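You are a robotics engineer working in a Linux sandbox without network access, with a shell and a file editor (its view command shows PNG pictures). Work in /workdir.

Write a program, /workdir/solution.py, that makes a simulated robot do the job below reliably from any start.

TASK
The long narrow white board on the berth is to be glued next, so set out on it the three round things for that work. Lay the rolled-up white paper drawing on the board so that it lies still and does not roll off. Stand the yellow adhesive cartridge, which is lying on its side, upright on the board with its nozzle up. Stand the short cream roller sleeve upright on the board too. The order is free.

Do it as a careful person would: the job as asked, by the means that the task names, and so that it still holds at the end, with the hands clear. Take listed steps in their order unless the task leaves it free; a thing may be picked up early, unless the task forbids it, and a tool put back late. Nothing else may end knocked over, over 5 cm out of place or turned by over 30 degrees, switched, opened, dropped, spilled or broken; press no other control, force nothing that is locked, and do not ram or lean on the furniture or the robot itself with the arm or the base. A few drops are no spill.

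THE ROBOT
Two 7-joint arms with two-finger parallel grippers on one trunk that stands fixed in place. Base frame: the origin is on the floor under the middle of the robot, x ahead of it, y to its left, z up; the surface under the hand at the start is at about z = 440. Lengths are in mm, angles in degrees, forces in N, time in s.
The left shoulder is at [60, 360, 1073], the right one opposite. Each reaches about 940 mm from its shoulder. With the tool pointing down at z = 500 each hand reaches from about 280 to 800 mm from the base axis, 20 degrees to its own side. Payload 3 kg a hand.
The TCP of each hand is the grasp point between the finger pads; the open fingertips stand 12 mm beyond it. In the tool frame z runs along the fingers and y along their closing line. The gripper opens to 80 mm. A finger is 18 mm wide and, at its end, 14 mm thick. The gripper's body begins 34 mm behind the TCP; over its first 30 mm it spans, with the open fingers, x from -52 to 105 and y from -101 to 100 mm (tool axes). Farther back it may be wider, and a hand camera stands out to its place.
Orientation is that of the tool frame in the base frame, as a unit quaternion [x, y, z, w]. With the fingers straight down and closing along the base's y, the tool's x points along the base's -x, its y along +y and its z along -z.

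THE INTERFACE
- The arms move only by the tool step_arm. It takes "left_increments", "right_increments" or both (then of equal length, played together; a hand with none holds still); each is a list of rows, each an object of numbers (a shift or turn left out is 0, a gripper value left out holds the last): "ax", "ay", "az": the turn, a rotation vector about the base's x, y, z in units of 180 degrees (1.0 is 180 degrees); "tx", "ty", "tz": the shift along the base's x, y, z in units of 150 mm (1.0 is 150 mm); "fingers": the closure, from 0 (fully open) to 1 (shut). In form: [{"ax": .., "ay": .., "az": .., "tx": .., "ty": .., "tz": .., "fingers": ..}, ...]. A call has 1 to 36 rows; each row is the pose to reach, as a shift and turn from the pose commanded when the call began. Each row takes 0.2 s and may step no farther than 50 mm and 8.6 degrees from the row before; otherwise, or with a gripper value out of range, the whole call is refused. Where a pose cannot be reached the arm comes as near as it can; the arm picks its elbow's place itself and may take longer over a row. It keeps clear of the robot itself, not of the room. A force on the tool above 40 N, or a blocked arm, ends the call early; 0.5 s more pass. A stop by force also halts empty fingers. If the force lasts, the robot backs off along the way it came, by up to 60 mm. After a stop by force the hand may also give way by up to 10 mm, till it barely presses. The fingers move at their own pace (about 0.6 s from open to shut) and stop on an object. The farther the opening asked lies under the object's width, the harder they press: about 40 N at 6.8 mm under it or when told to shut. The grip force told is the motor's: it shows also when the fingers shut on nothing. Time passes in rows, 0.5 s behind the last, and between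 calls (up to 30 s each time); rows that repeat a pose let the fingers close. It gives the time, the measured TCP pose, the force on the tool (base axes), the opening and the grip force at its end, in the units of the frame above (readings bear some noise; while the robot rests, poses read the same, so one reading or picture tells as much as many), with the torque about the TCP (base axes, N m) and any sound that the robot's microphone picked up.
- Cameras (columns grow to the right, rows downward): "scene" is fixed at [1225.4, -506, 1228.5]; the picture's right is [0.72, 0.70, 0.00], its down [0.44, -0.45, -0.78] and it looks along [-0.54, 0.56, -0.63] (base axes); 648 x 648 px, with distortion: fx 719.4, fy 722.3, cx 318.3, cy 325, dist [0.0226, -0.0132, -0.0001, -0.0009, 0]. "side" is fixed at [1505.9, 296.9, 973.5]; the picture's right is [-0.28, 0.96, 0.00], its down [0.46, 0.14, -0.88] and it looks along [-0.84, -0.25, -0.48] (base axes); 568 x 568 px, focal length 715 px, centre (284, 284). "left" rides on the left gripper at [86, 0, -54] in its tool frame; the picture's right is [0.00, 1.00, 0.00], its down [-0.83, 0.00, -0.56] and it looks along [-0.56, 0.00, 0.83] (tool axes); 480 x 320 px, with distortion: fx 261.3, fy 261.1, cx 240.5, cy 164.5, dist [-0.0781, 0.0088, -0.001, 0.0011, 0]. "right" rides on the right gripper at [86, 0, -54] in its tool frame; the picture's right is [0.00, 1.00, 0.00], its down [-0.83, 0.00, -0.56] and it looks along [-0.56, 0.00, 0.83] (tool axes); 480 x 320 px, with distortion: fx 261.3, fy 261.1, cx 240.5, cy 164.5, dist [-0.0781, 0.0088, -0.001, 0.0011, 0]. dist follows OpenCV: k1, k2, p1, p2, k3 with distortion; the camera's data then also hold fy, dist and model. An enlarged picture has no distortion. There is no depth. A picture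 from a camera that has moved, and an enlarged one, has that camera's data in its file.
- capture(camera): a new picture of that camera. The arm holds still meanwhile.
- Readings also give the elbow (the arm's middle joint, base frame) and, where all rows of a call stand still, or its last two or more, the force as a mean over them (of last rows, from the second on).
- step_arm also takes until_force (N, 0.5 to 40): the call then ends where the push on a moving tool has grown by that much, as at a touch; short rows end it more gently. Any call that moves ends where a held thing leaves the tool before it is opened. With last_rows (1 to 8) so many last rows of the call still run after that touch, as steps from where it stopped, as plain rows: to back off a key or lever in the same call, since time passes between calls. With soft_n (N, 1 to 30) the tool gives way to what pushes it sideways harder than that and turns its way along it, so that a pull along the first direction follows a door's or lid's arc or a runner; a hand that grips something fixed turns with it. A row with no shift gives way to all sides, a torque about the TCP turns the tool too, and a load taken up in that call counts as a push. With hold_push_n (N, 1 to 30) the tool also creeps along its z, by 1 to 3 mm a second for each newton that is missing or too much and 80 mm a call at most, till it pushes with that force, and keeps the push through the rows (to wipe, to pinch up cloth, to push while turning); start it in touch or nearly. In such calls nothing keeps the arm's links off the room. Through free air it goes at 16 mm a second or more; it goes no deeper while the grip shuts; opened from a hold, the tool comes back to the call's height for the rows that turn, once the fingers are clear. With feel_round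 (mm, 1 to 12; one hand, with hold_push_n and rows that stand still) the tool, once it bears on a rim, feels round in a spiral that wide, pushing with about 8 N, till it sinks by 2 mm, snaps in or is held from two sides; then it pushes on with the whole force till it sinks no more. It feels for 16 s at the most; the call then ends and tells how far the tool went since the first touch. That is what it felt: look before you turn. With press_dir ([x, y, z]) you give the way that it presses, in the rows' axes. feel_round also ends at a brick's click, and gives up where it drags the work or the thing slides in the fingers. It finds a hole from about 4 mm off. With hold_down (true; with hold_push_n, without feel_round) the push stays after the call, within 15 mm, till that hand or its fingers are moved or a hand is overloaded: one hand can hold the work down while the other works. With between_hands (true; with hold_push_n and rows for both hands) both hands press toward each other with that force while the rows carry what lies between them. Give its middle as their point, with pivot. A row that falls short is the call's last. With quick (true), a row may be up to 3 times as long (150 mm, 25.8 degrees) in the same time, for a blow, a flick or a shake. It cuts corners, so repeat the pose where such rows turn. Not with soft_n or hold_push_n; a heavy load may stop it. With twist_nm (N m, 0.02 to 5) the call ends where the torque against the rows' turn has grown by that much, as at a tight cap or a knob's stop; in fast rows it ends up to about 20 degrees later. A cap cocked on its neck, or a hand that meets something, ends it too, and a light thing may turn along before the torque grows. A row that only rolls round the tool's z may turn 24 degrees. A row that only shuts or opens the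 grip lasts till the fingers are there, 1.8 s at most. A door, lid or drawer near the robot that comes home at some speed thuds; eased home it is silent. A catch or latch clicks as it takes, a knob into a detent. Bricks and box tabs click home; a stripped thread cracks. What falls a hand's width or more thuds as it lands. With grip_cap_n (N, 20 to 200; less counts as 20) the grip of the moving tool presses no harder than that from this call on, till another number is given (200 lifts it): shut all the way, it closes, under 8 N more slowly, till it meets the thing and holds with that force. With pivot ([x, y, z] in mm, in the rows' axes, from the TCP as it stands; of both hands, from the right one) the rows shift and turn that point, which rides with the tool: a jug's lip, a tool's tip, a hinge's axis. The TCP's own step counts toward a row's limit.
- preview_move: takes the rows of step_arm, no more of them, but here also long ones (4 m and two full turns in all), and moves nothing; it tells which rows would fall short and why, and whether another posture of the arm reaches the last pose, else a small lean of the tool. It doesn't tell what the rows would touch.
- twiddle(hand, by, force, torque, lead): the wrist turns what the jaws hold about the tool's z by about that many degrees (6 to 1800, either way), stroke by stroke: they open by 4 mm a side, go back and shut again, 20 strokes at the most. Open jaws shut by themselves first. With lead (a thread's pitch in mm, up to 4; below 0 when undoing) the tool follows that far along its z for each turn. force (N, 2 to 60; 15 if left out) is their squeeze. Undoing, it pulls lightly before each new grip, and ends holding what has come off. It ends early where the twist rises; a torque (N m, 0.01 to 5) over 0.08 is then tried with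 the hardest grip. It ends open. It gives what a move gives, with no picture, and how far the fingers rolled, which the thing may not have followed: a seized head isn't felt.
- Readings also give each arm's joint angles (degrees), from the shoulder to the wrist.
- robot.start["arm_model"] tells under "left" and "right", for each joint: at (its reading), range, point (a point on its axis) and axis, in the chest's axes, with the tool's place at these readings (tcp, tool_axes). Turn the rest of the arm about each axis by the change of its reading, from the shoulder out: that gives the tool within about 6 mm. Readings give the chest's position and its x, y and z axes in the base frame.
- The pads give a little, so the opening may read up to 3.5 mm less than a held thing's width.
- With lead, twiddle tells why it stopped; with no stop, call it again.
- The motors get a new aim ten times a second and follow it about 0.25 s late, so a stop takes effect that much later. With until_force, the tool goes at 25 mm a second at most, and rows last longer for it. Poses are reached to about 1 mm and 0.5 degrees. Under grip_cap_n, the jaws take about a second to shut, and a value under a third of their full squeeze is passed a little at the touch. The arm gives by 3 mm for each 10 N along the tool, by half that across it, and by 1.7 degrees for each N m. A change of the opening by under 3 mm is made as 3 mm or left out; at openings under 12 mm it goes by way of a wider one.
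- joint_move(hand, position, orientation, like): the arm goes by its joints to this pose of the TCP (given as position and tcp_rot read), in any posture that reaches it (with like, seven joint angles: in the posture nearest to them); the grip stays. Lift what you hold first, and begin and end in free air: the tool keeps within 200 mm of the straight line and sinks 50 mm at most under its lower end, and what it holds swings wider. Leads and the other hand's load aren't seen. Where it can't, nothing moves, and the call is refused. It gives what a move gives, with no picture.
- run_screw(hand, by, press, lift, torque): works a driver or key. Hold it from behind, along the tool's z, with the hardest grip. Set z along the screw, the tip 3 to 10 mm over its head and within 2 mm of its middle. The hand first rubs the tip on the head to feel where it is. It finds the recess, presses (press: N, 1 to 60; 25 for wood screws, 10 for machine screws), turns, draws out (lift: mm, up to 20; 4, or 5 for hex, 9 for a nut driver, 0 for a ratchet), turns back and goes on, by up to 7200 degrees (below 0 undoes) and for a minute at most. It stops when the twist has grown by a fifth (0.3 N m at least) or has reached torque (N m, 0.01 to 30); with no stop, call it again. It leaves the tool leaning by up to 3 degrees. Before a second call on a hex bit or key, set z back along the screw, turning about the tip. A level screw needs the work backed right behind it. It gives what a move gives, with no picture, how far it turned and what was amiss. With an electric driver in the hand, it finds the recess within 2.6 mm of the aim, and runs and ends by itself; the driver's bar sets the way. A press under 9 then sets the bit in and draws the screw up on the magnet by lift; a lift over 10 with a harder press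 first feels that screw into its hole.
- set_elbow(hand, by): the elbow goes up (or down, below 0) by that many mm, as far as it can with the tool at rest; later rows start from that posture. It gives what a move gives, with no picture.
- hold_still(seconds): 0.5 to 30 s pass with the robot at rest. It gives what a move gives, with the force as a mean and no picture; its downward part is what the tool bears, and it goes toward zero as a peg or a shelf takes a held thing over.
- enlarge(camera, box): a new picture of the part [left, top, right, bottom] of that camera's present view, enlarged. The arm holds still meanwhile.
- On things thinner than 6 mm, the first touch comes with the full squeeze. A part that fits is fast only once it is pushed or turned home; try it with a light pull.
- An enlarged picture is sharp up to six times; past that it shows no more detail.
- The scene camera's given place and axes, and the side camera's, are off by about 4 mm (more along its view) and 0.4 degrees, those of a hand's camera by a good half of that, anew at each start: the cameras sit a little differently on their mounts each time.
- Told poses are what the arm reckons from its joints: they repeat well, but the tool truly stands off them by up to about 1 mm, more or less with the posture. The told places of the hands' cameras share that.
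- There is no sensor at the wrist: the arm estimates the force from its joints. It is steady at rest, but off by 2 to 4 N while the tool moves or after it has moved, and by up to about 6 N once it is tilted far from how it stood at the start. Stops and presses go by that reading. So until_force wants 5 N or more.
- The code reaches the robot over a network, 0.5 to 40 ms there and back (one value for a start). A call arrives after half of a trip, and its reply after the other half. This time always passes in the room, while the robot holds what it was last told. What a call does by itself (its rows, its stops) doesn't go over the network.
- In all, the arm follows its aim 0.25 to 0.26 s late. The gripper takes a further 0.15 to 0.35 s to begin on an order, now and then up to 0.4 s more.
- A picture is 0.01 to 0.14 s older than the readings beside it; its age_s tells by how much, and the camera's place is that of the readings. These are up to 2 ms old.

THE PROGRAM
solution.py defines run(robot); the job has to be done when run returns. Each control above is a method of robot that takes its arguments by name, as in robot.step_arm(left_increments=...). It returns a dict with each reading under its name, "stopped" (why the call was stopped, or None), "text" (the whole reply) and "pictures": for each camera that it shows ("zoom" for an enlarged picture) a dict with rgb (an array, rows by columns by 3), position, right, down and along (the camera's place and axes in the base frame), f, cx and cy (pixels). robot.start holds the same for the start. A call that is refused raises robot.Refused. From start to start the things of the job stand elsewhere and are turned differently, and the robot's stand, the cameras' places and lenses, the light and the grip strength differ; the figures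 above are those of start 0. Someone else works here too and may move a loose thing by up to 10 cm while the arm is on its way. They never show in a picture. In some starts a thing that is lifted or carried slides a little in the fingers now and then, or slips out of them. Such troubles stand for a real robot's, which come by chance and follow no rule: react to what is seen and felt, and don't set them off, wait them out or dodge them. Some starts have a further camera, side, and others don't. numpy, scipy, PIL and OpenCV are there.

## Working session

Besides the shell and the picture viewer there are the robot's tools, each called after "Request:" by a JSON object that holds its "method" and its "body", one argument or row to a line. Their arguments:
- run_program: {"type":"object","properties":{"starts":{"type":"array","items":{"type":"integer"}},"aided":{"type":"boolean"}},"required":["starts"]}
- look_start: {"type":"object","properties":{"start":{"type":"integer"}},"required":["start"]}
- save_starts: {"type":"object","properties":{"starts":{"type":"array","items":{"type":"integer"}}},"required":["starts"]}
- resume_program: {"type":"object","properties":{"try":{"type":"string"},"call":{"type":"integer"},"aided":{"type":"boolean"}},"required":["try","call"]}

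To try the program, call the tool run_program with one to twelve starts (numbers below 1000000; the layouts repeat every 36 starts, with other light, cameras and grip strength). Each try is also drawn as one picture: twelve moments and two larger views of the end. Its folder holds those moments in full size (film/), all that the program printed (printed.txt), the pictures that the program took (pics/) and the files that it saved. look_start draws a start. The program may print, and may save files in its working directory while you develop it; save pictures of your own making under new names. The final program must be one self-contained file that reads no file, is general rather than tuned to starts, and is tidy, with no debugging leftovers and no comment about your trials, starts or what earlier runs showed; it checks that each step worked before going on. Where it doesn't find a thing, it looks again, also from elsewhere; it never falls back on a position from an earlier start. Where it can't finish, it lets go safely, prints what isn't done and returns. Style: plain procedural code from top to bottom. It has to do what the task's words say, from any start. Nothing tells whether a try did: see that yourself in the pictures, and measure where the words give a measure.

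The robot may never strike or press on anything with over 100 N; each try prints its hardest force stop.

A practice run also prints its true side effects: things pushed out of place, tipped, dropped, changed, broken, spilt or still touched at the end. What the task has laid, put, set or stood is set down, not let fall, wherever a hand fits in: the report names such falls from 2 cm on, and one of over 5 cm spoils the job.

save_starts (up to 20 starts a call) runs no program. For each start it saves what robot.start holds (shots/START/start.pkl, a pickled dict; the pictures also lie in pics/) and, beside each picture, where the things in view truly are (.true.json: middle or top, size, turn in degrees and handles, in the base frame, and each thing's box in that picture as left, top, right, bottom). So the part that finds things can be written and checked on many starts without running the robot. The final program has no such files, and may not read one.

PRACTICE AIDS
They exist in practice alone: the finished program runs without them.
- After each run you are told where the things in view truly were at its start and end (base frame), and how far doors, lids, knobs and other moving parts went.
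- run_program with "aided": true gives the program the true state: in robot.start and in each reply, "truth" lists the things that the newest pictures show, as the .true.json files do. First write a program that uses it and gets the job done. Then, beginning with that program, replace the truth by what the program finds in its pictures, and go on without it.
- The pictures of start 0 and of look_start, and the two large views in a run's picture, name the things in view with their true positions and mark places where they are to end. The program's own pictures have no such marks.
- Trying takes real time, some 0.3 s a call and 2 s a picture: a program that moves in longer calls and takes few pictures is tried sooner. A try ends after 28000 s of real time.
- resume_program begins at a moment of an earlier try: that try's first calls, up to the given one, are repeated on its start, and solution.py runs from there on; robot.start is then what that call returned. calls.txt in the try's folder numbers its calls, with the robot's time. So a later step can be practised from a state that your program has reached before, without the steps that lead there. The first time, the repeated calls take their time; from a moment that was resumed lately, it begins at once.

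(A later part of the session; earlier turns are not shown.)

```bash
cd /workdir && cat src/a_base.py src/b_see.py
```

```text
"""Set out the paper roll, the roller sleeve and the adhesive cartridge on the white board.

The board, the things and what is in the way are found by fitting their shapes to the
pictures. Each pick and place is planned with a model of the arms, and each thing is set
down by touch and looked at afterwards. If the work light's cord is caught in the roll, it is
stripped off and pushed back to its place. Lengths are in mm, angles in radians unless named.
"""
import contextlib
import itertools

import cv2
import numpy as np
from scipy import ndimage
from scipy.spatial.transform import Rotation

HANDS = ('right', 'left')
UP = np.array([0.0, 0.0, 1.0])
BERTH_Z, RAIL_HEIGHT = 440.0, 60.0
BOARD_LENGTH, BOARD_WIDTH, BOARD_THICKNESS = 840.0, 105.0, 22.0
BOARD_Z = BERTH_Z + 2 * BOARD_THICKNESS          # the board lies on a second one

# The things as cylinders, in the usual order of work: the lowest first, the tallest last.
# The cartridge's axis points to its nozzle, the roll's to the side of its rubber band.
SHAPES = {
    'roll': dict(radius=16.0, half=105.0, barrel=(-105.0, 105.0), band=22.0, stands=False),
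    'sleeve': dict(radius=18.0, half=50.0, barrel=(-50.0, 50.0), stands=True),
    'cartridge': dict(radius=23.5, half=116.0, barrel=(-116.0, 98.0), band=(59.5, 89.0), stands=True),
}
SQUEEZE = dict(roll=20, sleeve=20, cartridge=40)                           # N
HELD_WIDTH = dict(roll=(25, 36), sleeve=(12, 39), cartridge=(41, 52))      # the sleeve is foam and flattens
HOLD_DOUBT = dict(roll=16.0, sleeve=22.0, cartridge=12.0)                  # how far off a held thing may hang


# ---------------------------------------------------------------- small helpers

def unit(v):
    return v / np.maximum(np.linalg.norm(v, axis=-1, keepdims=True), 1e-9)


def dot(a, b):
    return np.sum(a * b, axis=-1)


def ramp(x, zero, one):
    return np.clip((x - zero) / (one - zero), 0.0, 1.0)


def lack(value, wanted):
    """Squared share by which a value stays under the wanted one."""
    return np.maximum(0.0, 1.0 - value / wanted) ** 2


def direction(yaw, pitch=0.0):
    yaw, pitch = np.broadcast_arrays(yaw, pitch)
    return np.stack([np.cos(yaw) * np.cos(pitch), np.sin(yaw) * np.cos(pitch), np.sin(pitch)], axis=-1)


def turn(vector):
    return Rotation.from_rotvec(vector).as_matrix()


def turn_between(start, end):
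    return Rotation.from_matrix(end @ np.swapaxes(start, -1, -2)).as_rotvec()


def tool_frame(yaw_deg, lean_deg):
    """The tool pointing down, leaned toward its camera's side and then turned about the vertical."""
    return Rotation.from_euler('ZY', [yaw_deg, lean_deg], degrees=True).as_matrix() @ np.diag([-1.0, 1.0, -1.0])


def minimise(cost, guess, spread, rounds=8, count=120):
    """Cross-entropy search; cost takes many parameter rows at once."""
    random = np.random.default_rng(0)
    best = mean = np.array(guess, float)
    spread = np.array(spread, float)
    for _ in range(rounds):
        trials = np.vstack([best, mean, mean + spread * random.standard_normal((count, len(mean)))])
        values = cost(trials)
        elite = trials[np.argsort(values)[:count // 8]]
        best, mean, spread = elite[0], elite.mean(axis=0), 0.3 * spread + 0.8 * elite.std(axis=0)
    return best, values.min()


# ---------------------------------------------------------------- model of the arms

# Balls (x, y, z, radius in the tool frame) that cover the gripper, its camera and the flange.
PALM_BALLS = np.array(
    [(x, y, -46, 12) for x in (-15, 15) for y in (-90, -60, -30, 0, 30, 60, 90)]
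    + [(0, y, -75, 32) for y in (-70, -25, 25, 70)]
    + [(-36, 0, -52, 17), (86, 0, -54, 20), (55, 0, -82, 12), (-5, -50, -122, 35), (-5, 50, -122, 35),
       (0, 0, -128, 48), (0, 0, -170, 48), (0, 0, -215, 52)], float)


def finger_balls(opening):
    return np.array([(x, side * (opening / 2 + y), z, radius) for side in (-1, 1)
                     for x, y, z, radius in ((-3, 7, 5, 7), (3, 7, 5, 7), (0, 10, -11, 10), (0, 13, -26, 13))], float)


def read_arm(start, hand):
    model = start['arm_model'][hand]
    origin, axes = np.array(start['chest position']), np.array(start['chest axes'])
    return dict(hand=hand, at=np.radians(model['at']), range=np.radians(model['range']),
                point=origin + np.array(model['point']) @ axes, axis=unit(np.array(model['axis']) @ axes),
                tcp=origin + np.array(model['tcp']) @ axes,
                tool=Rotation.from_matrix((np.array(model['tool_axes']) @ axes).T).as_matrix())


def forward(arm, joints):
    """Tool places, tool frames, joint points and joint axes for rows of joint angles."""
    frame, shift = np.eye(3)[None], np.zeros((len(joints), 3))
    points, axes = np.empty((2, len(joints), 7, 3))
    for i in range(7):
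        points[:, i], axes[:, i] = frame @ arm['point'][i] + shift, frame @ arm['axis'][i]
        cross = np.cross(np.eye(3), arm['axis'][i])
        angle = (joints[:, i] - arm['at'][i])[:, None, None]
        frame = frame @ (np.eye(3) + np.sin(angle) * cross + (1 - np.cos(angle)) * (cross @ cross))
        shift = points[:, i] - frame @ arm['point'][i]
    return frame @ arm['tcp'] + shift, frame @ arm['tool'], points, axes


def joint_step(arm, joints, place, frame, wish=0.0):
    """The least joint motion toward the poses, as the robot makes it, plus what it can of a wished one."""
    tcp, tool, points, axes = forward(arm, joints)
    slopes = np.concatenate([np.cross(axes, tcp[:, None] - points) / 300, axes], axis=2)
    error = np.concatenate([(place - tcp) / 300, turn_between(tool, frame)], axis=1)
    size = np.linalg.norm(error, axis=1, keepdims=True)
    wish = wish + np.zeros_like(joints)
    rest = error / np.maximum(1.0, size / 0.4) - np.einsum('nji,nj->ni', slopes, wish)
    square = np.swapaxes(slopes, 1, 2) @ slopes + (1e-4 + 0.05 * size[:, :, None] ** 2) * np.eye(6)
    return joints + wish + (slopes @ np.linalg.solve(square, rest[:, :, None]))[:, :, 0], 300 * size[:, 0]


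def arm_balls(arm, joints):
    """Balls that cover wrist and forearm, for rows of joint angles."""
    _, _, points, axes = forward(arm, joints)
    elbow, wrist = points[:, 3], points[:, 5]
    centres = [wrist + 30 * axes[:, 5], wrist - 30 * axes[:, 5]]
    centres += [wrist + share * (elbow - wrist) for share in (0.2, 0.4, 0.6, 0.8, 1.0)]
    return np.stack(centres, axis=1), np.array([58.0, 58.0, 72.0, 66.0, 66.0, 66.0, 75.0])


def place_balls(balls, place, frame):
    return place[..., None, :] + balls[:, :3] @ np.swapaxes(frame, -1, -2)


def pose_of(job, hand):
    reading = job['reading']
    return np.array(reading[hand + '_position']), Rotation.from_quat(reading[hand + '_tcp_rot']).as_matrix()


def joints_of(job, hand):
    return np.radians(job['reading'][hand + '_joint angles'])


def opening_of(job, hand):
    return job['reading'][hand + '_gripper_width']


def whole_arm_balls(job, hand):
    balls = np.vstack([PALM_BALLS, finger_balls(opening_of(job, hand))])
    centres, radii = arm_balls(job['arms'][hand], joints_of(job, hand)[None])
    return np.vstack([place_balls(balls, *pose_of(job, hand)), centres[0]]), np.r_[balls[:, 3], radii]


# ---------------------------------------------------------------- pictures

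def project(view, points):
    """Pixels of points; those behind or far beside the camera fall outside the picture."""
    axes = np.array([view['right'], view['down'], view['along']], np.float32)
    local = (points - view['position']).astype(np.float32) @ axes.T
    depth = np.maximum(local[..., 2], 1e-3)
    x, y = np.clip(local[..., 0] / depth, -9, 9), np.clip(local[..., 1] / depth, -9, 9)
    r = np.minimum(x * x + y * y, 2.0)
    k1, k2, p1, p2, k3 = (float(k) for k in view['dist'])
    gain = 1 + r * (k1 + r * (k2 + r * k3))
    return np.stack([view['f'] * (x * gain + 2 * p1 * x * y + p2 * (r + 2 * x * x)) + view['cx'],
                     view['fy'] * (y * gain + 2 * p2 * x * y + p1 * (r + 2 * y * y)) + view['cy']],
                    axis=-1).astype(np.float32)


def cast(view, pixels, height):
    """Where the rays through pixels meet a level plane (very far off if they miss it)."""
    matrix = np.array([[view['f'], 0, view['cx']], [0, view['fy'], view['cy']], [0, 0, 1]])
    flat = cv2.undistortPoints(np.array(pixels, float).reshape(-1, 1, 2), matrix, view['dist'])[:, 0]
    rays = view['along'] + flat[:, :1] * view['right'] + flat[:, 1:] * view['down']
    return view['position'] + rays * ((height - view['position'][2]) / np.minimum(rays[:, 2:], -1e-3))


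def sample(view, points, image=None):
    """Values of a picture's maps at points, with the channels first."""
    image = view['maps'] if image is None else image
    pixels = project(view, points).reshape(-1, 2)
    padded = np.vstack([pixels, np.zeros((-len(pixels) % 1024, 2), np.float32)]).reshape(-1, 1024, 2)
    values = cv2.remap(image, padded, None, cv2.INTER_LINEAR).reshape(padded.size // 2, -1)[:len(pixels)]
    return np.ascontiguousarray(values.T).reshape(-1, *points.shape[:-1])


def pixel_size(view, point):
    return max(dot(point - view['position'], view['along']), 40.0) / view['f']


def blank_balls(view, mask, centres, radii):
    for centre, radius, pixel in zip(centres, radii, project(view, centres)):
        depth = dot(centre - view['position'], view['along'])
        if depth > radius and np.linalg.norm(centre - view['position']) < 2 * depth:
            cv2.circle(mask, (int(pixel[0]), int(pixel[1])), int(1.15 * radius * view['f'] / depth) + 2, 0, -1)


def robot_free(job, view):
    """1 where the picture is not covered by the robot."""
    free = np.ones(view['rgb'].shape[:2], np.uint8)
    for hand in HANDS:
        if hand != view['camera']:
            blank_balls(view, free, *whole_arm_balls(job, hand))
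            continue
        place, frame = pose_of(job, hand)
        for side in (-1, 1):
            corners = np.array([(x, side * (opening_of(job, hand) / 2 + y), z) for x in (-11, 11) for y, z in
                                ((-2, 13), (17, 13), (-2, -12), (28, -22), (3, -36), (34, -36))])
            cv2.fillConvexPoly(free, cv2.convexHull(project(view, place + corners @ frame.T).astype(np.int32)), 0)
    return free


def make_view(job, camera, picture):
    """A picture with four maps: red over green, green over blue, lightness (all against the berth) and free."""
    view = {key: np.array(picture[key], float) for key in ('position', 'right', 'down', 'along')}
    view.update(camera=camera, rgb=picture['rgb'], f=float(picture['f']), fy=float(picture.get('fy', picture['f'])),
                cx=float(picture['cx']), cy=float(picture['cy']), slack=6.0 if camera in HANDS else 12.0,
                dist=np.zeros(5) if picture.get('dist') is None else np.array(picture['dist'], float))
    view['position'] += job['camera shifts'].get(camera, 0.0)
    rgb = view['rgb'].astype(np.float32)
    soft = np.log(cv2.GaussianBlur(rgb, (0, 0), 0.9) + 6)
    light = np.log(cv2.GaussianBlur(rgb.mean(axis=2), (0, 0), 0.6) + 6)
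    maps = np.dstack([soft[..., 0] - soft[..., 1], soft[..., 1] - soft[..., 2], light, robot_free(job, view)])
    plain = (np.abs(maps[..., :2]).max(axis=2) < 0.2) & (light > np.log(80)) & (maps[..., 3] > 0)
    maps[..., :2] *= 1 + 1.2 * ramp(np.exp(light) - 6, 185, 245)[..., None]        # bright colours come out paler
    burnt = ramp(rgb.min(axis=2), 240, 254)
    neutral = np.median(maps[plain & (burnt == 0)], axis=0) if (plain & (burnt == 0)).sum() > 500 else [0, 0, 5.1]
    maps[..., :2] -= (1 - burnt[..., None]) * neutral[:2]
    maps[..., 2] -= neutral[2]
    view['maps'] = maps.astype(np.float32)
    return view


def is_yellow(s):
    return ramp(s[1], 0.3, 0.6) * ramp(s[1] - s[0], 0.1, 0.35)


def is_red(s):
    return ramp(s[0], 0.3, 0.55) * ramp(s[0] - s[1], -0.1, 0.15)


def is_cream(s):
    return ramp(s[1], 0.05, 0.13) * ramp(s[1] - s[0], 0.02, 0.08) * ramp(s[1], 0.45, 0.33) * ramp(s[2], -1.8, -1.3)


def is_white(s):
    return ramp(np.hypot(s[0] + 0.02, s[1] + 0.01), 0.13, 0.05) * ramp(s[2], -1.5, -0.9)


def is_blue(s):
    return ramp(s[0], -0.25, -0.45) * ramp(s[1], -0.1, -0.25) * ramp(s[2], -1.9, -1.4)


def is_brown(s):
    return ramp(s[0], 0.06, 0.15) * ramp(s[1], 0.01, 0.08) * ramp(s[0], 0.5, 0.35) * ramp(s[1], 0.45, 0.3)


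def contrast(inner, outer):
    step = np.sqrt(((inner[0] + inner[1] - outer[0] - outer[1]) / 0.1) ** 2 + ((inner[2] - outer[2]) / 0.12) ** 2)
    return step ** 2 / (1 + step ** 2)


# ---------------------------------------------------------------- how well a shape fits the pictures

def across_edge(view, points, tangents, centres, reach):
    """Samples inside and outside a convex outline, at mixed distances so that the fit peaks smoothly."""
    out = unit(np.cross(tangents, points - view['position']))
    mixed = reach * np.sqrt(0.1 + 0.9 * (np.arange(points.shape[1]) * 0.382 % 1))
    out *= (np.sign(dot(out, points - centres[:, None])) * mixed)[..., None]
    inner, outer = sample(view, points - out), sample(view, points + out)
    return inner, outer, inner[3] * outer[3]


def seen_barrels(view, centres, axes, radius):
    """Cylinders as a camera sees them. Angles round them count from the side that faces the camera.

    It gives the camera's height along them and distance from them, the angle at which its sight grazes them,
    and two functions: the outward direction at an angle, and the point of the skin at a height and an angle.
    """
    height = dot(view['position'] - centres, axes)[:, None]
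    beside = view['position'] - centres - height * axes
    distance, facing = np.linalg.norm(beside, axis=1, keepdims=True), unit(beside)[:, None]
    sideways = np.cross(axes[:, None], facing)

    def radial(angle):
        return np.cos(angle)[..., None] * facing + np.sin(angle)[..., None] * sideways

    def skin(along, angle):
        along, angle = np.broadcast_arrays(along, angle)
        return centres[:, None] + along[..., None] * axes[:, None] + radius * radial(angle)

    return height, distance, np.arccos(np.minimum(radius / distance, 0.99)), radial, skin


def held_match(view, centres, axes, reach):
    """Agreement of poses of the cartridge with a picture from close by, in which its rims mirror the room."""
    *_, graze, _, skin = seen_barrels(view, centres, axes, SHAPES['cartridge']['radius'] - 0.3)
    rims = skin(np.tile(np.linspace(-10, 100, 30), 2), graze * np.repeat([-1, 1], 30))
    inner, outer, seen = across_edge(view, rims, axes[:, None], centres, reach)
    step = sum(((inner[i] - outer[i]) / scale) ** 2 for i, scale in enumerate((0.15, 0.15, 0.3)))
    outline = step / (1 + step) * (1 - np.maximum(is_yellow(outer), is_red(outer)))
    steps, around = reach * np.tile([1.0, 2.0, 0.7, 1.5], 2), graze * np.linspace(-0.6, 0.6, 8)
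    red, yellow = (sample(view, skin(SHAPES['cartridge']['band'][0] + way * steps, around)) for way in (1, -1))
    band = ramp(red[0] - red[1] - yellow[0] + yellow[1], 0.1, 0.5) * red[3] * yellow[3]
    return 0.6 * (outline * seen).sum(axis=1) / (seen.sum(axis=1) + 4) + 0.4 * band.mean(axis=1)


def cylinder_clues(view, name, centres, axes, reach):
    """For many poses of a thing: a list of (share, agreement from 0 to 1, seen from 0 to 1)."""
    shape, axis = SHAPES[name], axes[:, None]
    radius, low, high = shape['radius'] - 1.2, shape['barrel'][0] + 1.2, shape['barrel'][1] - 1.2    # blur slims it
    height, distance, graze, radial, skin = seen_barrels(view, centres, axes, radius)

    def flanks(stations):
        angles = graze * np.repeat([-1, 1], len(stations))
        return across_edge(view, skin(np.tile(stations, 2), angles), axis, centres, reach)

    stations = np.linspace(low + 6, high - 6, 16)
    sides = flanks(stations)
    fan, ends_at = np.tile(np.linspace(-0.75, 0.75, 8), 2), np.repeat([low, high], 8)
    faces_us = (height - ends_at) * np.sign(ends_at) > 0
    angles = np.where(faces_us, np.pi + fan * (np.pi - graze), fan * graze)
    ends = across_edge(view, skin(ends_at, angles), radial(angles + np.pi / 2), centres, reach)
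    body = sample(view, skin(np.repeat(stations[::3], 3), graze * np.tile([-0.5, 0.0, 0.5], 6)))
    around = graze * np.array([-0.55, -0.2, 0.2, 0.55])

    if name == 'sleeve':
        end = centres[:, None] + np.sign(height)[..., None] * high * axis
        bore = sample(view, end + np.linspace(-0.6, 0.6, 7)[:, None] * radius * radial(np.pi / 2))
        shows = ramp((np.abs(height) - high) / distance, 0.2, 0.5)
        hole = ramp(bore[2].max(axis=1) - bore[2][:, 1:-1].min(axis=1), 0.15, 0.6)[:, None]
        clues = [(share, ramp(is_cream(inner) - is_cream(outer), 0.0, 0.7), seen)
                 for share, (inner, outer, seen) in ((0.4, sides), (0.3, ends))]
        return clues + [(0.15, is_cream(body), body[3]), (0.15, hole, shows * bore[3].min(axis=1, keepdims=True))]
    if name == 'cartridge':
        def side_on(along):                      # the glossy barrel pales where it is seen along its length
            return ramp(np.arctan2(distance, np.abs(height - along)), 0.45, 0.8)

        clues = [(share, np.maximum(is_yellow(inner), is_red(inner)) * (1 - is_yellow(outer)), seen * shows)
                 for share, (inner, outer, seen), shows in ((0.45, sides, side_on(np.tile(stations, 2))),
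                                                            (0.1, ends, side_on(ends_at)),
                                                            (0.9, ends, faces_us * (1 - side_on(ends_at))))]
        clues.append((0.2, np.maximum(is_yellow(body), is_red(body)), body[3] * side_on(np.repeat(stations[::3], 3))))
        for share, edge, way in ((0.2, shape['band'][0], 1), (0.05, shape['band'][1], -1)):
            steps = way * min(reach, 9) * np.array([0.5, 1.0, 0.35, 0.75])
            red, yellow = sample(view, skin(edge + steps, around)), sample(view, skin(edge - steps, around))
            clues.append((share, is_red(red) * is_yellow(yellow), red[3] * yellow[3] * side_on(edge)))
        return clues
    beyond = flanks(np.array([low - 32, low - 24, low - 16, high + 16, high + 24, high + 32]))
    clues = [(0.45, is_white(sides[0]) * contrast(*sides[:2]), sides[2]), (0.1, contrast(*ends[:2]), ends[2]),
             (0.1, 1 - contrast(*beyond[:2]), beyond[2]), (0.08, is_white(body), body[3])]
    shifts = np.r_[-reach - 6, reach + 6, np.arange(-(reach // 4), reach // 4 + 1) * 3]
    band = np.stack([sample(view, skin(shape['band'] + shift, around)) for shift in shifts], axis=1)
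    warmth = band[0] + band[1]
    stripe = ramp(warmth[2:].max(axis=0) - warmth[:2].max(axis=0), 0.03, 0.22)
    return clues + [(0.27, stripe * is_white(band[:, 0]) * is_white(band[:, 1]), band[3].min(axis=0))]


def board_clues(view, centres, axes, reach):
    """The same for poses of the board: a white top with edges all round and brown sawn sides."""
    along, across = axes[:, None], np.cross(UP, axes)[:, None]
    clues = []
    for share, tangent, normal, length, width, count in ((0.33, along, across, BOARD_LENGTH, BOARD_WIDTH, 20),
                                                         (0.07, across, along, BOARD_WIDTH, BOARD_LENGTH, 4)):
        stations = ((np.arange(count) + 0.5) / count - 0.5)[:, None] * length
        for out in (normal, -normal):
            edge = centres[:, None] + stations * tangent + out * width / 2
            inner, outer, seen = across_edge(view, edge, tangent, centres, reach)
            shows = ramp(dot(unit(view['position'] - edge), out), 0.05, 0.2)
            side = sample(view, edge - UP * BOARD_THICKNESS / 2)
            agreement = contrast(inner, outer) * (1 - shows * (1 - 0.5 * is_brown(side) - 0.5 * is_brown(outer)))
            clues.append((share, is_white(inner) * agreement, seen))
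    top = sample(view, centres[:, None] + np.linspace(-0.45, 0.45, 15)[:, None] * BOARD_LENGTH * along)
    return clues + [(0.2, is_white(top) * ramp(top[2], -1.3, -0.3), top[3])]


def match(views, name, centres, axes, fine=None, prior=0.28):
    """Agreement of poses with the pictures, from 0 to 1; it tends to the prior where little is seen.

    Edges may be off by each camera's slack, or by about as many mm as fine says.
    """
    total, weight = np.zeros((2, len(centres)))
    for view in views:
        size = pixel_size(view, centres.mean(axis=0))
        reach = max(2.5 * size, fine) if fine else view['slack']
        clues = (board_clues(view, centres, axes, reach) if name == 'board'
                 else cylinder_clues(view, name, centres, axes, reach))
        trust = 1.0 if view['camera'] in HANDS else 0.6
        for share, agreement, seen in clues:
            total += trust * share * (agreement * seen).mean(axis=1)
            weight += trust * share * seen.mean(axis=1)
    return (total + 0.18 * prior) / (weight + 0.18)


# ---------------------------------------------------------------- finding the board and the things

SURE = 0.56                                      # a match above this is taken as a sighting


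def in_workspace(points):
    return (points[:, 0] > 0) & (np.hypot(points[:, 0], points[:, 1]) < 1150)


def on_board(board, points):
    """Points along and across the board, from its middle."""
    offset = points - board['centre']
    return dot(offset, board['axis']), dot(offset, np.cross(UP, board['axis']))


def support_height(board, points):
    along, across = on_board(board, points)
    return np.where((np.abs(along) < BOARD_LENGTH / 2) & (np.abs(across) < BOARD_WIDTH / 2), BOARD_Z, BERTH_Z)


def poses_from(job, name, standing, rows):
    """Poses at rest for rows of x, y, yaw and pitch; the board's axis points away from the robot."""
    centres = np.c_[rows[:, :2], np.full(len(rows), BOARD_Z)]
    if name == 'board':
        axes = direction(rows[:, 2])
        return centres, axes * np.where(dot(axes, centres) < 0, -1, 1)[:, None]
    shape = SHAPES[name]
    if standing:
        centres[:, 2] = support_height(job['board'], centres) + shape['half']
        return centres, np.tile(UP, (len(rows), 1))
    axes = direction(rows[:, 2], rows[:, 3])
    offsets = np.linspace(*shape['barrel'], 15)[:, None] * axes[:, None]
    ground = support_height(job['board'], centres[:, None] + offsets)
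    centres[:, 2] = (ground - offsets[..., 2]).max(axis=1) + shape['radius'] * np.cos(rows[:, 3])
    return centres, axes


def resting_pose(job, name, standing, row):
    centres, axes = poses_from(job, name, standing, row[None])
    return dict(name=name, standing=standing, row=row, centre=centres[0], axis=axes[0], lost=False)


def end_for_end(row):
    return row * [1, 1, 1, -1] + [0, 0, np.pi, 0]


def refine(job, views, name, standing, row, fine=None):
    """The best pose at rest near a guess."""
    def cost(rows):
        slant = 0.25 * np.abs(rows[:, 3]) if name == 'roll' else 0.6 * np.abs(rows[:, 3])
        return slant - match(views, name, *poses_from(job, name, standing, rows), fine)

    spread = np.array([12, 12, 0.02, 0] if name == 'board' else [8, 8, 0, 0] if standing else [8, 8, 0.1, 0.06])
    row, _ = minimise(cost, row, spread * (0.35 if fine else 1.0), rounds=8 if fine else 6, count=100)
    pose = resting_pose(job, name, standing, row)
    return dict(pose, match=match(views, name, pose['centre'][None], pose['axis'][None])[0])


def board_guesses(view):
    """Rows for the board beside each long border between white and brown."""
    maps = np.moveaxis(view['maps'], 2, 0)
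    brown = (is_brown(maps) > 0.5).astype(np.uint8)
    border = (cv2.dilate(brown, np.ones((3, 3))) > brown) & (maps[3] > 0) & (maps[2] > -0.8)
    lines = cv2.HoughLinesP(border.astype(np.uint8), 1, np.pi / 360, 35, minLineLength=60, maxLineGap=12)
    rows = []
    for line in [] if lines is None else lines[:40]:
        ends = cast(view, line.reshape(2, 2), BOARD_Z)
        if in_workspace(ends).any():
            axis = unit(ends[1] - ends[0])
            away = np.cross(UP, axis) * np.sign(dot(np.cross(UP, axis), ends[0] - view['position']))
            rows += [np.r_[(ends.mean(axis=0) + away * BOARD_WIDTH / 2 + axis * slide)[:2],
                           np.arctan2(axis[1], axis[0]), 0.0] for slide in range(-300, 301, 100)]
    return [(False, row) for row in rows if in_workspace(row[None])[0]]


def thing_guesses(view, name):
    """Rows for a thing, lying and standing, at each patch of its colour (the roll: of its rubber band)."""
    maps, shape = np.moveaxis(view['maps'], 2, 0), SHAPES[name]
    middle = cast(view, [view['cx'], view['cy']], BERTH_Z)[0]
    size = min(pixel_size(view, middle), 2.5)
    if name == 'roll':
        warmth, box = maps[0] + maps[1], np.ones((int(14 / size) | 1,) * 2)
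        around = cv2.morphologyEx(warmth, cv2.MORPH_OPEN, box)
        mask = (warmth - around > 0.1) & (np.abs(around + 0.04) < 0.1) & (maps[2] > -1.4) & (maps[0] > 0.04)
        limits = (25, 700)
    else:
        colour = is_yellow(maps) if name == 'cartridge' else is_cream(maps)
        mask = cv2.morphologyEx((colour > 0.5).astype(np.uint8), cv2.MORPH_OPEN, np.ones((int(8 / size) | 1,) * 2)) > 0
        limits = (600, 40000) if name == 'cartridge' else (200, 12000)
    _, _, stats, middles = cv2.connectedComponentsWithStats((mask & (maps[3] > 0)).astype(np.uint8))
    guesses = []
    for index in 1 + np.argsort(-stats[1:, 4])[:40]:
        for ground in (BERTH_Z, BOARD_Z):
            spot = cast(view, middles[index], ground + shape['radius'] * (1.7 if name == 'roll' else 1.0))
            if not (in_workspace(spot)[0] and limits[0] < stats[index, 4] * pixel_size(view, spot[0]) ** 2 < limits[1]):
                continue
            slides = dict(roll=[-22], sleeve=[0], cartridge=[-20, 25, 65])[name]
            guesses += [(False, np.r_[(spot[0] + slide * direction(yaw))[:2], yaw, 0.0])
                        for yaw in np.radians(np.arange(0, 360, 10)) for slide in slides]
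            if shape['stands']:
                guesses += [(True, np.r_[cast(view, middles[index], ground + share * shape['half'])[0, :2], 0.0, 0.0])
                            for share in (0.5, 0.75, 1.0, 1.25, 1.5)]
    return guesses


def slide_board(views, board):
    """The board's row, slid along itself until sharp cross edges lie at its ends and none between them."""
    step, half = 4.0, int(BOARD_LENGTH / 8)
    stations = np.arange(-2 * half, 2 * half + 1) * step
    lanes = np.linspace(-0.35, 0.35, 5)[:, None, None] * BOARD_WIDTH * np.cross(UP, board['axis'])
    points = board['centre'] + stations[:, None] * board['axis'] + lanes
    value = np.zeros(2 * half + 1)
    for view in views:
        ahead, behind = sample(view, points + step * board['axis']), sample(view, points - step * board['axis'])
        edge = np.sort(contrast(ahead, behind) * ahead[3] * behind[3], axis=0)[1] ** 2
        ends = ndimage.gaussian_filter1d(ndimage.maximum_filter1d(edge, 3), view['slack'] / 8)
        inside = np.convolve(edge, np.ones(2 * half - 9), 'same')[half:-half]
        value += ends[:2 * half + 1] + ends[2 * half:] - 0.2 * inside
    return board['row'] + np.r_[stations[half + np.argmax(value)] * board['axis'][:2], 0, 0]


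def search(job, views, name):
    """The likely poses of the board or of a thing anywhere in these pictures."""
    guesses = [guess for view in views
               for guess in (board_guesses(view) if name == 'board' else thing_guesses(view, name))]
    found = []
    for standing in (False, True):
        rows = np.array([row for stands, row in guesses if stands == standing]).reshape(-1, 4)
        if len(rows):
            values = match(views, name, *poses_from(job, name, standing, rows))
            for _ in range(2 if standing else 4):
                best = rows[np.argmax(values)]
                if values.max() > 0.2:
                    pose = refine(job, views, name, standing, best)
                    found.append(refine(job, views, name, False, slide_board(views, pose), 3.0)
                                 if name == 'board' else pose)
                alike = (np.linalg.norm(rows[:, :2] - best[:2], axis=1) < 30) & (np.cos(rows[:, 2] - best[2]) > 0.9)
                values[alike] = -1
    return found


def camera_shift(job, view):
    """By how much a fixed camera must sit aside, for its picture to agree with what is known."""
    across = np.array([view['right'], view['down']])

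    def cost(rows):
        shifts = rows @ across
        values = [match([view], pose['name'], pose['centre'] - shifts, np.tile(pose['axis'], (len(rows), 1)), 5.0)
                  for pose in [job['board'], *job['things'].values()]]
        return 0.004 * np.linalg.norm(rows, axis=1) - sum(values)

    return minimise(cost, [0, 0], [12, 12], rounds=6)[0] @ across
```

```bash
cd /workdir && cat src/d_plan.py
```

```text
# ---------------------------------------------------------------- planning
# A hold is where a thing's centre and axis lie in the tool frame.

SPOTS = np.arange(-386.0, 387.0, 10.0)           # places along the board
LANES = dict(roll=23.0, sleeve=-27.0, cartridge=12.0)      # staggered across it, toward the side they come from
RETREAT = 70.0                                   # how far the open hand draws back
LIFT = 40.0                                      # height at which carrying begins and ends


def strain(arm, joints, error):
    """A cost for joints near their ends, a swivelled elbow, a wrist turned over, and falling short."""
    margin = np.minimum(joints - arm['range'][:, 0], arm['range'][:, 1] - joints).min(axis=-1)
    turned_over = ramp(joints[:, 5], 0.15, -0.05) * ramp(np.abs(joints[:, 4]), 0.7, 1.8)
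    return (1.5 * lack(margin, np.radians(10)) + 0.5 * joints[:, 2] ** 2 + 2.5 * turned_over
            + np.minimum(error / 3, 5) ** 2)


def track(arm, joints, places, frames):
    """The joint angles with which the arm follows ways (ways by steps), and the worst strain on each way."""
    moved, tracked, strained = np.tile(joints, (len(places), 1)), [], 0.0
    for step in range(places.shape[1]):
        for _ in range(3):
            moved, error = joint_step(arm, moved, places[:, step], frames[:, step])
            moved = np.clip(moved, *arm['range'].T)
        tracked.append(moved)
        strained = np.maximum(strained, strain(arm, moved, error / 3))
    return np.stack(tracked, axis=1), strained


def settle(arm, joints, places, frames):
    _, tool, _, axes = forward(arm, joints)
    joints[:, 6] += dot(turn_between(tool, frames), axes[:, 6])
    for _ in range(14):
        joints, error = joint_step(arm, joints, places, frames)
        joints[:, :6] = np.clip(joints[:, :6], *arm['range'][:6].T)
    middle = arm['range'][6].mean()
    joints[:, 6] = middle + (joints[:, 6] - middle + np.pi) % (2 * np.pi) - np.pi
    return joints, strain(arm, joints, error)


def reach(arm, joints, places, frames):
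    """Joint angles for poses and their strain, found from the given angles or else with the wrist aimed first."""
    found, cost = settle(arm, joints + np.zeros((len(places), 7)), places, frames)
    stuck = np.nonzero(cost > 0.2)[0]
    if len(stuck):
        aimed, aims = (joints + np.zeros((len(places), 7)))[stuck], frames[stuck, :, 2]
        forearm, hinge = np.swapaxes(forward(arm, aimed)[3][:, 4:6], 0, 1)
        wanted = np.cross(forearm, aims)
        aimed[:, 4] += np.arctan2(dot(np.cross(hinge, wanted), forearm), dot(hinge, wanted))
        aimed[:, 4] = (aimed[:, 4] + np.pi) % (2 * np.pi) - np.pi
        aimed[:, 5] = np.arccos(np.clip(dot(forearm, aims), -1, 1))
        aimed, other = settle(arm, aimed, places[stuck], frames[stuck])
        better = other + 0.1 < cost[stuck]
        found[stuck[better]], cost[stuck[better]] = aimed[better], other[better] + 0.1
    return found, cost


def arm_cost(job, hand, joints):
    centres, radii = arm_balls(job['arms'][hand], joints)
    return crowding(job, hand, centres, radii) + 4 * lack((ground_gap(job['board'], centres) - radii).min(axis=-1), 30)


def pose_cost(job, hand, places, frames, shifts, name=None):
    """Cost of tool poses at a thing, together with the poses at these shifts from them."""
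    balls = np.vstack([PALM_BALLS, finger_balls(open_for(name))])
    leeway = np.where(np.arange(len(balls)) < len(PALM_BALLS), 0.0, 9.0) - balls[:, 3]
    cost, joints = np.zeros(len(places)), np.tile(joints_of(job, hand), (len(places), 1))
    for shift in shifts:
        live = cost < 6
        centres = place_balls(balls, (places + shift)[live], frames[live])
        cost[live] = np.maximum(cost[live], crowding(job, hand, centres, balls[:, 3], name)
                                + 30 * lack((ground_gap(job['board'], centres) + leeway).min(axis=-1), 12))
    cost[cost >= 6] = np.inf
    for shift in shifts[::max(len(shifts) - 1, 1)]:
        live = cost < 8
        if live.any():
            joints[live], strained = reach(job['arms'][hand], joints[live], (places + shift)[live], frames[live])
            cost[live] += 0.7 * (strained + arm_cost(job, hand, joints[live]))
    return cost


def open_for(name):
    return 80.0 if name is None else 2 * SHAPES[name]['radius'] + 22


def thing_balls(name, centres, axes):
    radius, half = SHAPES[name]['radius'], SHAPES[name]['half']
    stations = np.linspace(0.7 * radius - half, half - 0.7 * radius, int(1.6 * half / radius) + 1)
    return centres[..., None, :] + stations[:, None] * axes[..., None, :], np.full(len(stations), radius + 1)


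def possible_holds(name):
    """Centres, axes and costs of the holds that leave the palm clear of the thing."""
    offsets = dict(roll=np.arange(-80, 81, 20), sleeve=[-30, 0, 30], cartridge=[-5, 5, 15, 25])[name]
    angle, offset = (part.ravel() for part in np.meshgrid(np.radians(np.arange(0, 360, 10)), offsets))
    axes = np.stack([np.sin(angle), 0 * angle, np.cos(angle)], axis=1)
    centres = 2 * UP - offset[:, None] * axes
    gaps = thing_gap(dict(name=name, centre=centres[:, None], axis=axes[:, None]), PALM_BALLS[:, :3]) - PALM_BALLS[:, 3]
    cost = dict(roll=0.7 * (offset / 100) ** 2 + 2 * axes[:, 2] ** 2,
                sleeve=0.5 * (1 + np.sign(offset) * axes[:, 2]) + 0.3 * axes[:, 0] ** 2,
                cartridge=(offset / 35) ** 2 + 4 * axes[:, 2] ** 2 + 0.4 * (axes[:, 0] < 0))[name]
    good = (gaps.min(axis=1) > 7) & (cost < 1.2)
    return centres[good], axes[good], cost[good]


def axis_frames(axes, sideways):
    sideways = unit(sideways - dot(sideways, axes)[..., None] * axes)
    axes = axes + 0 * sideways
    return np.stack([np.cross(sideways, axes), sideways, axes], axis=-1)


def tool_frames(hold_axes, axis, standing):
    """For each hold, the sensible tool frames all round a thing's axis: hold numbers and frames."""
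    first = np.array([1.0, 0.0, 0.0]) if standing else unit(np.cross(UP, axis))
    spins = np.radians(np.arange(0, 360, 10))[:, None]
    around = axis_frames(axis, np.cos(spins) * first + np.sin(spins) * np.cross(axis, first))
    frames = around @ np.swapaxes(axis_frames(hold_axes, np.array([0.0, 1.0, 0.0])), 1, 2)[:, None]
    sensible = (frames[..., 2, 2] < (0.35 if standing else -0.6)) & (np.abs(frames[..., 2, 1]) < 0.4)
    return np.nonzero(sensible)[0], frames[sensible]


def pickings(job, hand, name, holds):
    """The ways to take a thing where it is: hold numbers, places, frames and costs."""
    pose = job['things'][name]
    index, frames = tool_frames(holds[1], pose['axis'], pose['standing'])
    places = pose['centre'] - np.einsum('nij,nj->ni', frames, holds[0][index])
    back = -frames[:, :, 2]
    cost = pose_cost(job, hand, places, frames, [130 * back, LIFT * UP, 60 * back, 0.0], name)
    return index, places, frames, cost + holds[2][index] + 0.4 * (1 - back[:, 2]) + frames[:, 2, 1] ** 2


def goal_centres(job, name, spots):
    shape = SHAPES[name]
    height = shape['half'] if shape['stands'] else shape['radius']
    lane = job['side'] * LANES[name] * np.cross(UP, job['board']['axis'])
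    return job['board']['centre'] + np.multiply.outer(spots, job['board']['axis']) + lane + height * UP


def placings(job, hand, name, holds):
    """The ways to set a held thing on the board: hold and spot numbers, axes, places, frames and costs.

    Nothing goes under the cord, and what can topple stays well short of it. A cord that was caught in the roll
    swings in by an unknown way, so the roll then keeps as far from it as it can.
    """
    shape, along, goals = SHAPES[name], job['board']['axis'], goal_centres(job, name, SPOTS)
    to_cord = np.minimum.accumulate(grid_gap(job['cord grid'], goals * [1, 1, 0] + (BOARD_Z + 80) * UP))
    lies = [UP] if shape['stands'] else [along, -along]
    spot_cost = np.max([crowding(job, hand, *thing_balls(name, goals + rise * UP, lies[0]), name)
                        for rise in range(0, 151, 25)], axis=0)
    spot_cost += 5 * lack(to_cord, 200) if shape['stands'] else 0.6 * (to_cord < 45)
    if name == 'roll' and job['caught']:
        spot_cost -= 3 * ramp(to_cord, 100, 145)
    near = np.nonzero((np.linalg.norm(goals - job['arms'][hand]['point'][1], axis=1) < 1000) & (spot_cost < 4)
                      & (np.abs(SPOTS) + footprint(name) < BOARD_LENGTH / 2 - 8))[0]
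    ways = []
    for axis in lies:
        index, frames = tool_frames(holds[1], axis, shape['stands'])
        spot, which = (part.ravel() for part in np.meshgrid(near, np.arange(len(index))))
        ways.append((index[which], spot, np.tile(axis, (len(spot), 1)), frames[which]))
    index, spot, axes, frames = (np.concatenate(part) for part in zip(*ways))
    places = goals[spot] - np.einsum('nij,nj->ni', frames, holds[0][index])
    cost = pose_cost(job, hand, places, frames, [-RETREAT * frames[:, :, 2], LIFT * UP, 0.0], name)
    return index, spot, axes, places, frames, cost + spot_cost[spot] + 2 * frames[:, 2, 1] ** 2


def footprint(name):
    return SHAPES[name]['radius' if SHAPES[name]['stands'] else 'half']


def spacing_costs(job, name):
    """For each spot of a thing: the least cost of fitting the other two on the board as well."""
    total, grids = 0.0, {}
    for axis, other in enumerate(SHAPES):
        form = [-1 if i == axis else 1 for i in range(3)]
        if other != name and is_set_out(job, other):
            spots, cost = np.array([on_board(job['board'], job['things'][other]['centre'])[0]]), np.zeros(1)
        else:
            spots, cost = SPOTS, np.minimum(job['prospects'].get(other, 0 * SPOTS), 20) * (other != name)
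            cost = cost + lack(BOARD_LENGTH / 2 - np.abs(SPOTS) - footprint(other), 25)
        total, grids[other] = total + cost.reshape(form), spots.reshape(form)
    for one, other, least, wanted in (('roll', 'sleeve', 60, 115), ('roll', 'cartridge', 128, 168),
                                      ('sleeve', 'cartridge', 25, 72)):        # distances of their middles along it
        apart = np.abs(grids[one] - grids[other]) + 25 * (one == 'roll' and job['caught'])
        total = total + 8 * np.minimum(lack(apart - least, wanted - least), 3)
    return total.min(axis=tuple(axis for axis, other in enumerate(SHAPES) if other != name))


def weigh_up(job, name):
    """For each hand: its pickings, and the cost of each hold at each spot. It also notes the thing's prospects."""
    holds, choices, prospect = possible_holds(name), {}, np.full(len(SPOTS), np.inf)
    for hand in HANDS:
        index, places, frames, cost = pickings(job, hand, name, holds)
        for place, frame in job['failed grasps']:
            cost += 2 * ((np.linalg.norm(places - place, axis=1) < 25) & (dot(frames[:, :, 0], frame[:, 0]) > 0.8))
        easiest = np.argsort(cost)
        easiest = easiest[np.sort(np.unique(index[easiest], return_index=True)[1])][:30]
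        easiest = easiest[cost[easiest] < min(cost.min(), prospect.min(), 6) + 2]
        table = np.full((len(holds[0]), len(SPOTS)), np.inf)
        if len(easiest):
            which, spot, *_, turned, effort = placings(job, hand, name, [part[index[easiest]] for part in holds])
            if len(which):
                effort += 0.15 * np.linalg.norm(turn_between(frames[easiest][which], turned), axis=1)
                np.minimum.at(table, (index[easiest][which], spot), effort)
            prospect = np.minimum(prospect, (cost[easiest, None] + table[index[easiest]]).min(axis=0))
        choices[hand] = index, places, frames, cost, table
    job['prospects'][name] = prospect
    return holds, choices


def unlike_best(job, hand, frames, cost):
    """Numbers and costs of up to three good poses that differ in turn; less turning from now is better."""
    chosen = []
    if len(cost):
        cost = cost + 0.08 * np.linalg.norm(turn_between(pose_of(job, hand)[1], frames), axis=1)
    while len(chosen) < 3 and cost.min(initial=np.inf) < 10:
        best = np.argmin(cost)
        chosen.append((best, cost[best]))
        cost[np.linalg.norm(turn_between(frames[best], frames), axis=1) < 0.5] = np.inf
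    return chosen


def choose_grasps(job, name):
    """A few goals, the best first, for taking a thing so that it can also be set out."""
    holds, choices = weigh_up(job, name)
    spacing, goals = spacing_costs(job, name), []
    for hand, (index, places, frames, cost, table) in choices.items():
        later = (table + spacing - spacing.min()).min(axis=1)
        goals += [dict(hand=hand, place=places[i], frame=frames[i], hover=-130 * frames[i, :, 2], cost=total,
                       hold=dict(name=name, centre=holds[0][index[i]], axis=holds[1][index[i]]),
                       hemmed_in=cost[i] > 3.5)
                  for i, total in unlike_best(job, hand, frames, cost + later[index])]
    return sorted(goals, key=lambda goal: goal['cost'])


def choose_placings(job, hand):
    """A few goals, the best first, for setting out what the hand holds."""
    hold, name = job['held'], job['held']['name']
    _, spot, axes, places, frames, cost = placings(job, hand, name, (hold['centre'][None], hold['axis'][None]))
    spacing = spacing_costs(job, name)
    return [dict(hand=hand, place=places[i], frame=frames[i], hover=LIFT * UP, cost=total,
                 axis=axes[i], centre=goal_centres(job, name, SPOTS[spot[i]]))
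            for i, total in unlike_best(job, hand, frames, cost + (spacing - spacing.min())[spot])]


def aligned(hold, centre, axis, frame):
    """The tool pose nearest to a frame at which a hold lies at this centre and along this axis."""
    frame = Rotation.align_vectors([axis], [frame @ hold['axis']])[0].as_matrix() @ frame
    return centre - frame @ hold['centre'], frame


def plan_route(job, goal):
    """Places, frames and cost of a way in three legs to a goal's hover, from where the arm can reach the goal."""
    hand, hold, place, frame = goal['hand'], job['held'], goal['place'] + goal['hover'], goal['frame']
    arm, joints, (start_place, start_frame) = job['arms'][hand], joints_of(job, hand), pose_of(job, hand)
    end_joints = reach(arm, joints, place[None], frame[None])[0][0]
    balls = np.vstack([PALM_BALLS, finger_balls(opening_of(job, hand))])
    if hold:
        middles, radii = thing_balls(hold['name'], hold['centre'], hold['axis'])
        balls = np.vstack([balls, np.c_[middles, radii + 0.08 * np.linalg.norm(middles, axis=1)]])      # it may droop
    shares = np.linspace(0, 1, 90)[:, None]
    swing = forward(arm, joints + shares * (end_joints - joints))[1]
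    swing = turn(shares * turn_between(swing[-1], frame) + (1 - shares) * turn_between(swing[0], start_frame)) @ swing
    span = np.linalg.norm(place - start_place) + 100 * np.abs(end_joints - joints).max()
    steps = int(np.clip(span / 80, 3, 8))
    weights = np.array([np.interp(np.arange(4 * steps + 1) / steps, [0, 1, 3, 4], one) for one in np.eye(4)]).T

    def course(rows):
        """A row holds the two corners, as shifts from the straight line, and the share of the turn made at each."""
        corners = np.tile(np.c_[start_place + np.outer([0, 0.25, 0.75, 1], place - start_place), [0, 0.25, 0.75, 1]],
                          (len(rows), 1, 1))
        corners[:, 1:3] += rows.reshape(-1, 2, 4)
        points = weights @ corners
        return points[..., :3], swing[np.round(np.clip(points[..., 3], 0, 1) * (len(swing) - 1)).astype(int)]

    def cost(rows):
        places, frames = course(rows)
        onward = places[:, [-1, -1]] - np.outer([0.5, 1.0], goal['hover'] + np.zeros(3))
        tracked, strained = track(arm, joints, np.hstack([places, onward]), np.hstack([frames, frames[:, [-1, -1]]]))
        centres = place_balls(balls, places, frames)
        low = (ground_gap(job['board'], centres) - balls[:, 3]).min(axis=-1)
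        tight = (crowding(job, hand, centres, balls[:, 3]) + 4 * lack(low, 32)
                 + arm_cost(job, hand, tracked[:, :-2].reshape(-1, 7)).reshape(len(rows), -1))
        tight = np.maximum(tight - tight[:, [0, -1]] @ weights[:, [0, -1]].T ** 2, 0)      # the ends are as they are
        length = np.linalg.norm(np.diff(places, axis=1), axis=2).sum(axis=1)
        height = low.mean(axis=1) / 400 if hold else 0.1 * lack(low, 150).mean(axis=1)
        return (tight.max(axis=1) + 2 * tight.mean(axis=1) + 0.4 * strained + length / 1500 + height
                + 0.1 * np.abs(rows[:, 3::4]).sum(axis=1))

    size = min(0.3 * span + 15, 130)
    row, value = minimise(cost, [0, 0, 0.3 * size, 0] * 2, [size, size, size, 0.2] * 2, rounds=9, count=112)
    places, frames = course(row[None])
    return places[0], frames[0], value
```

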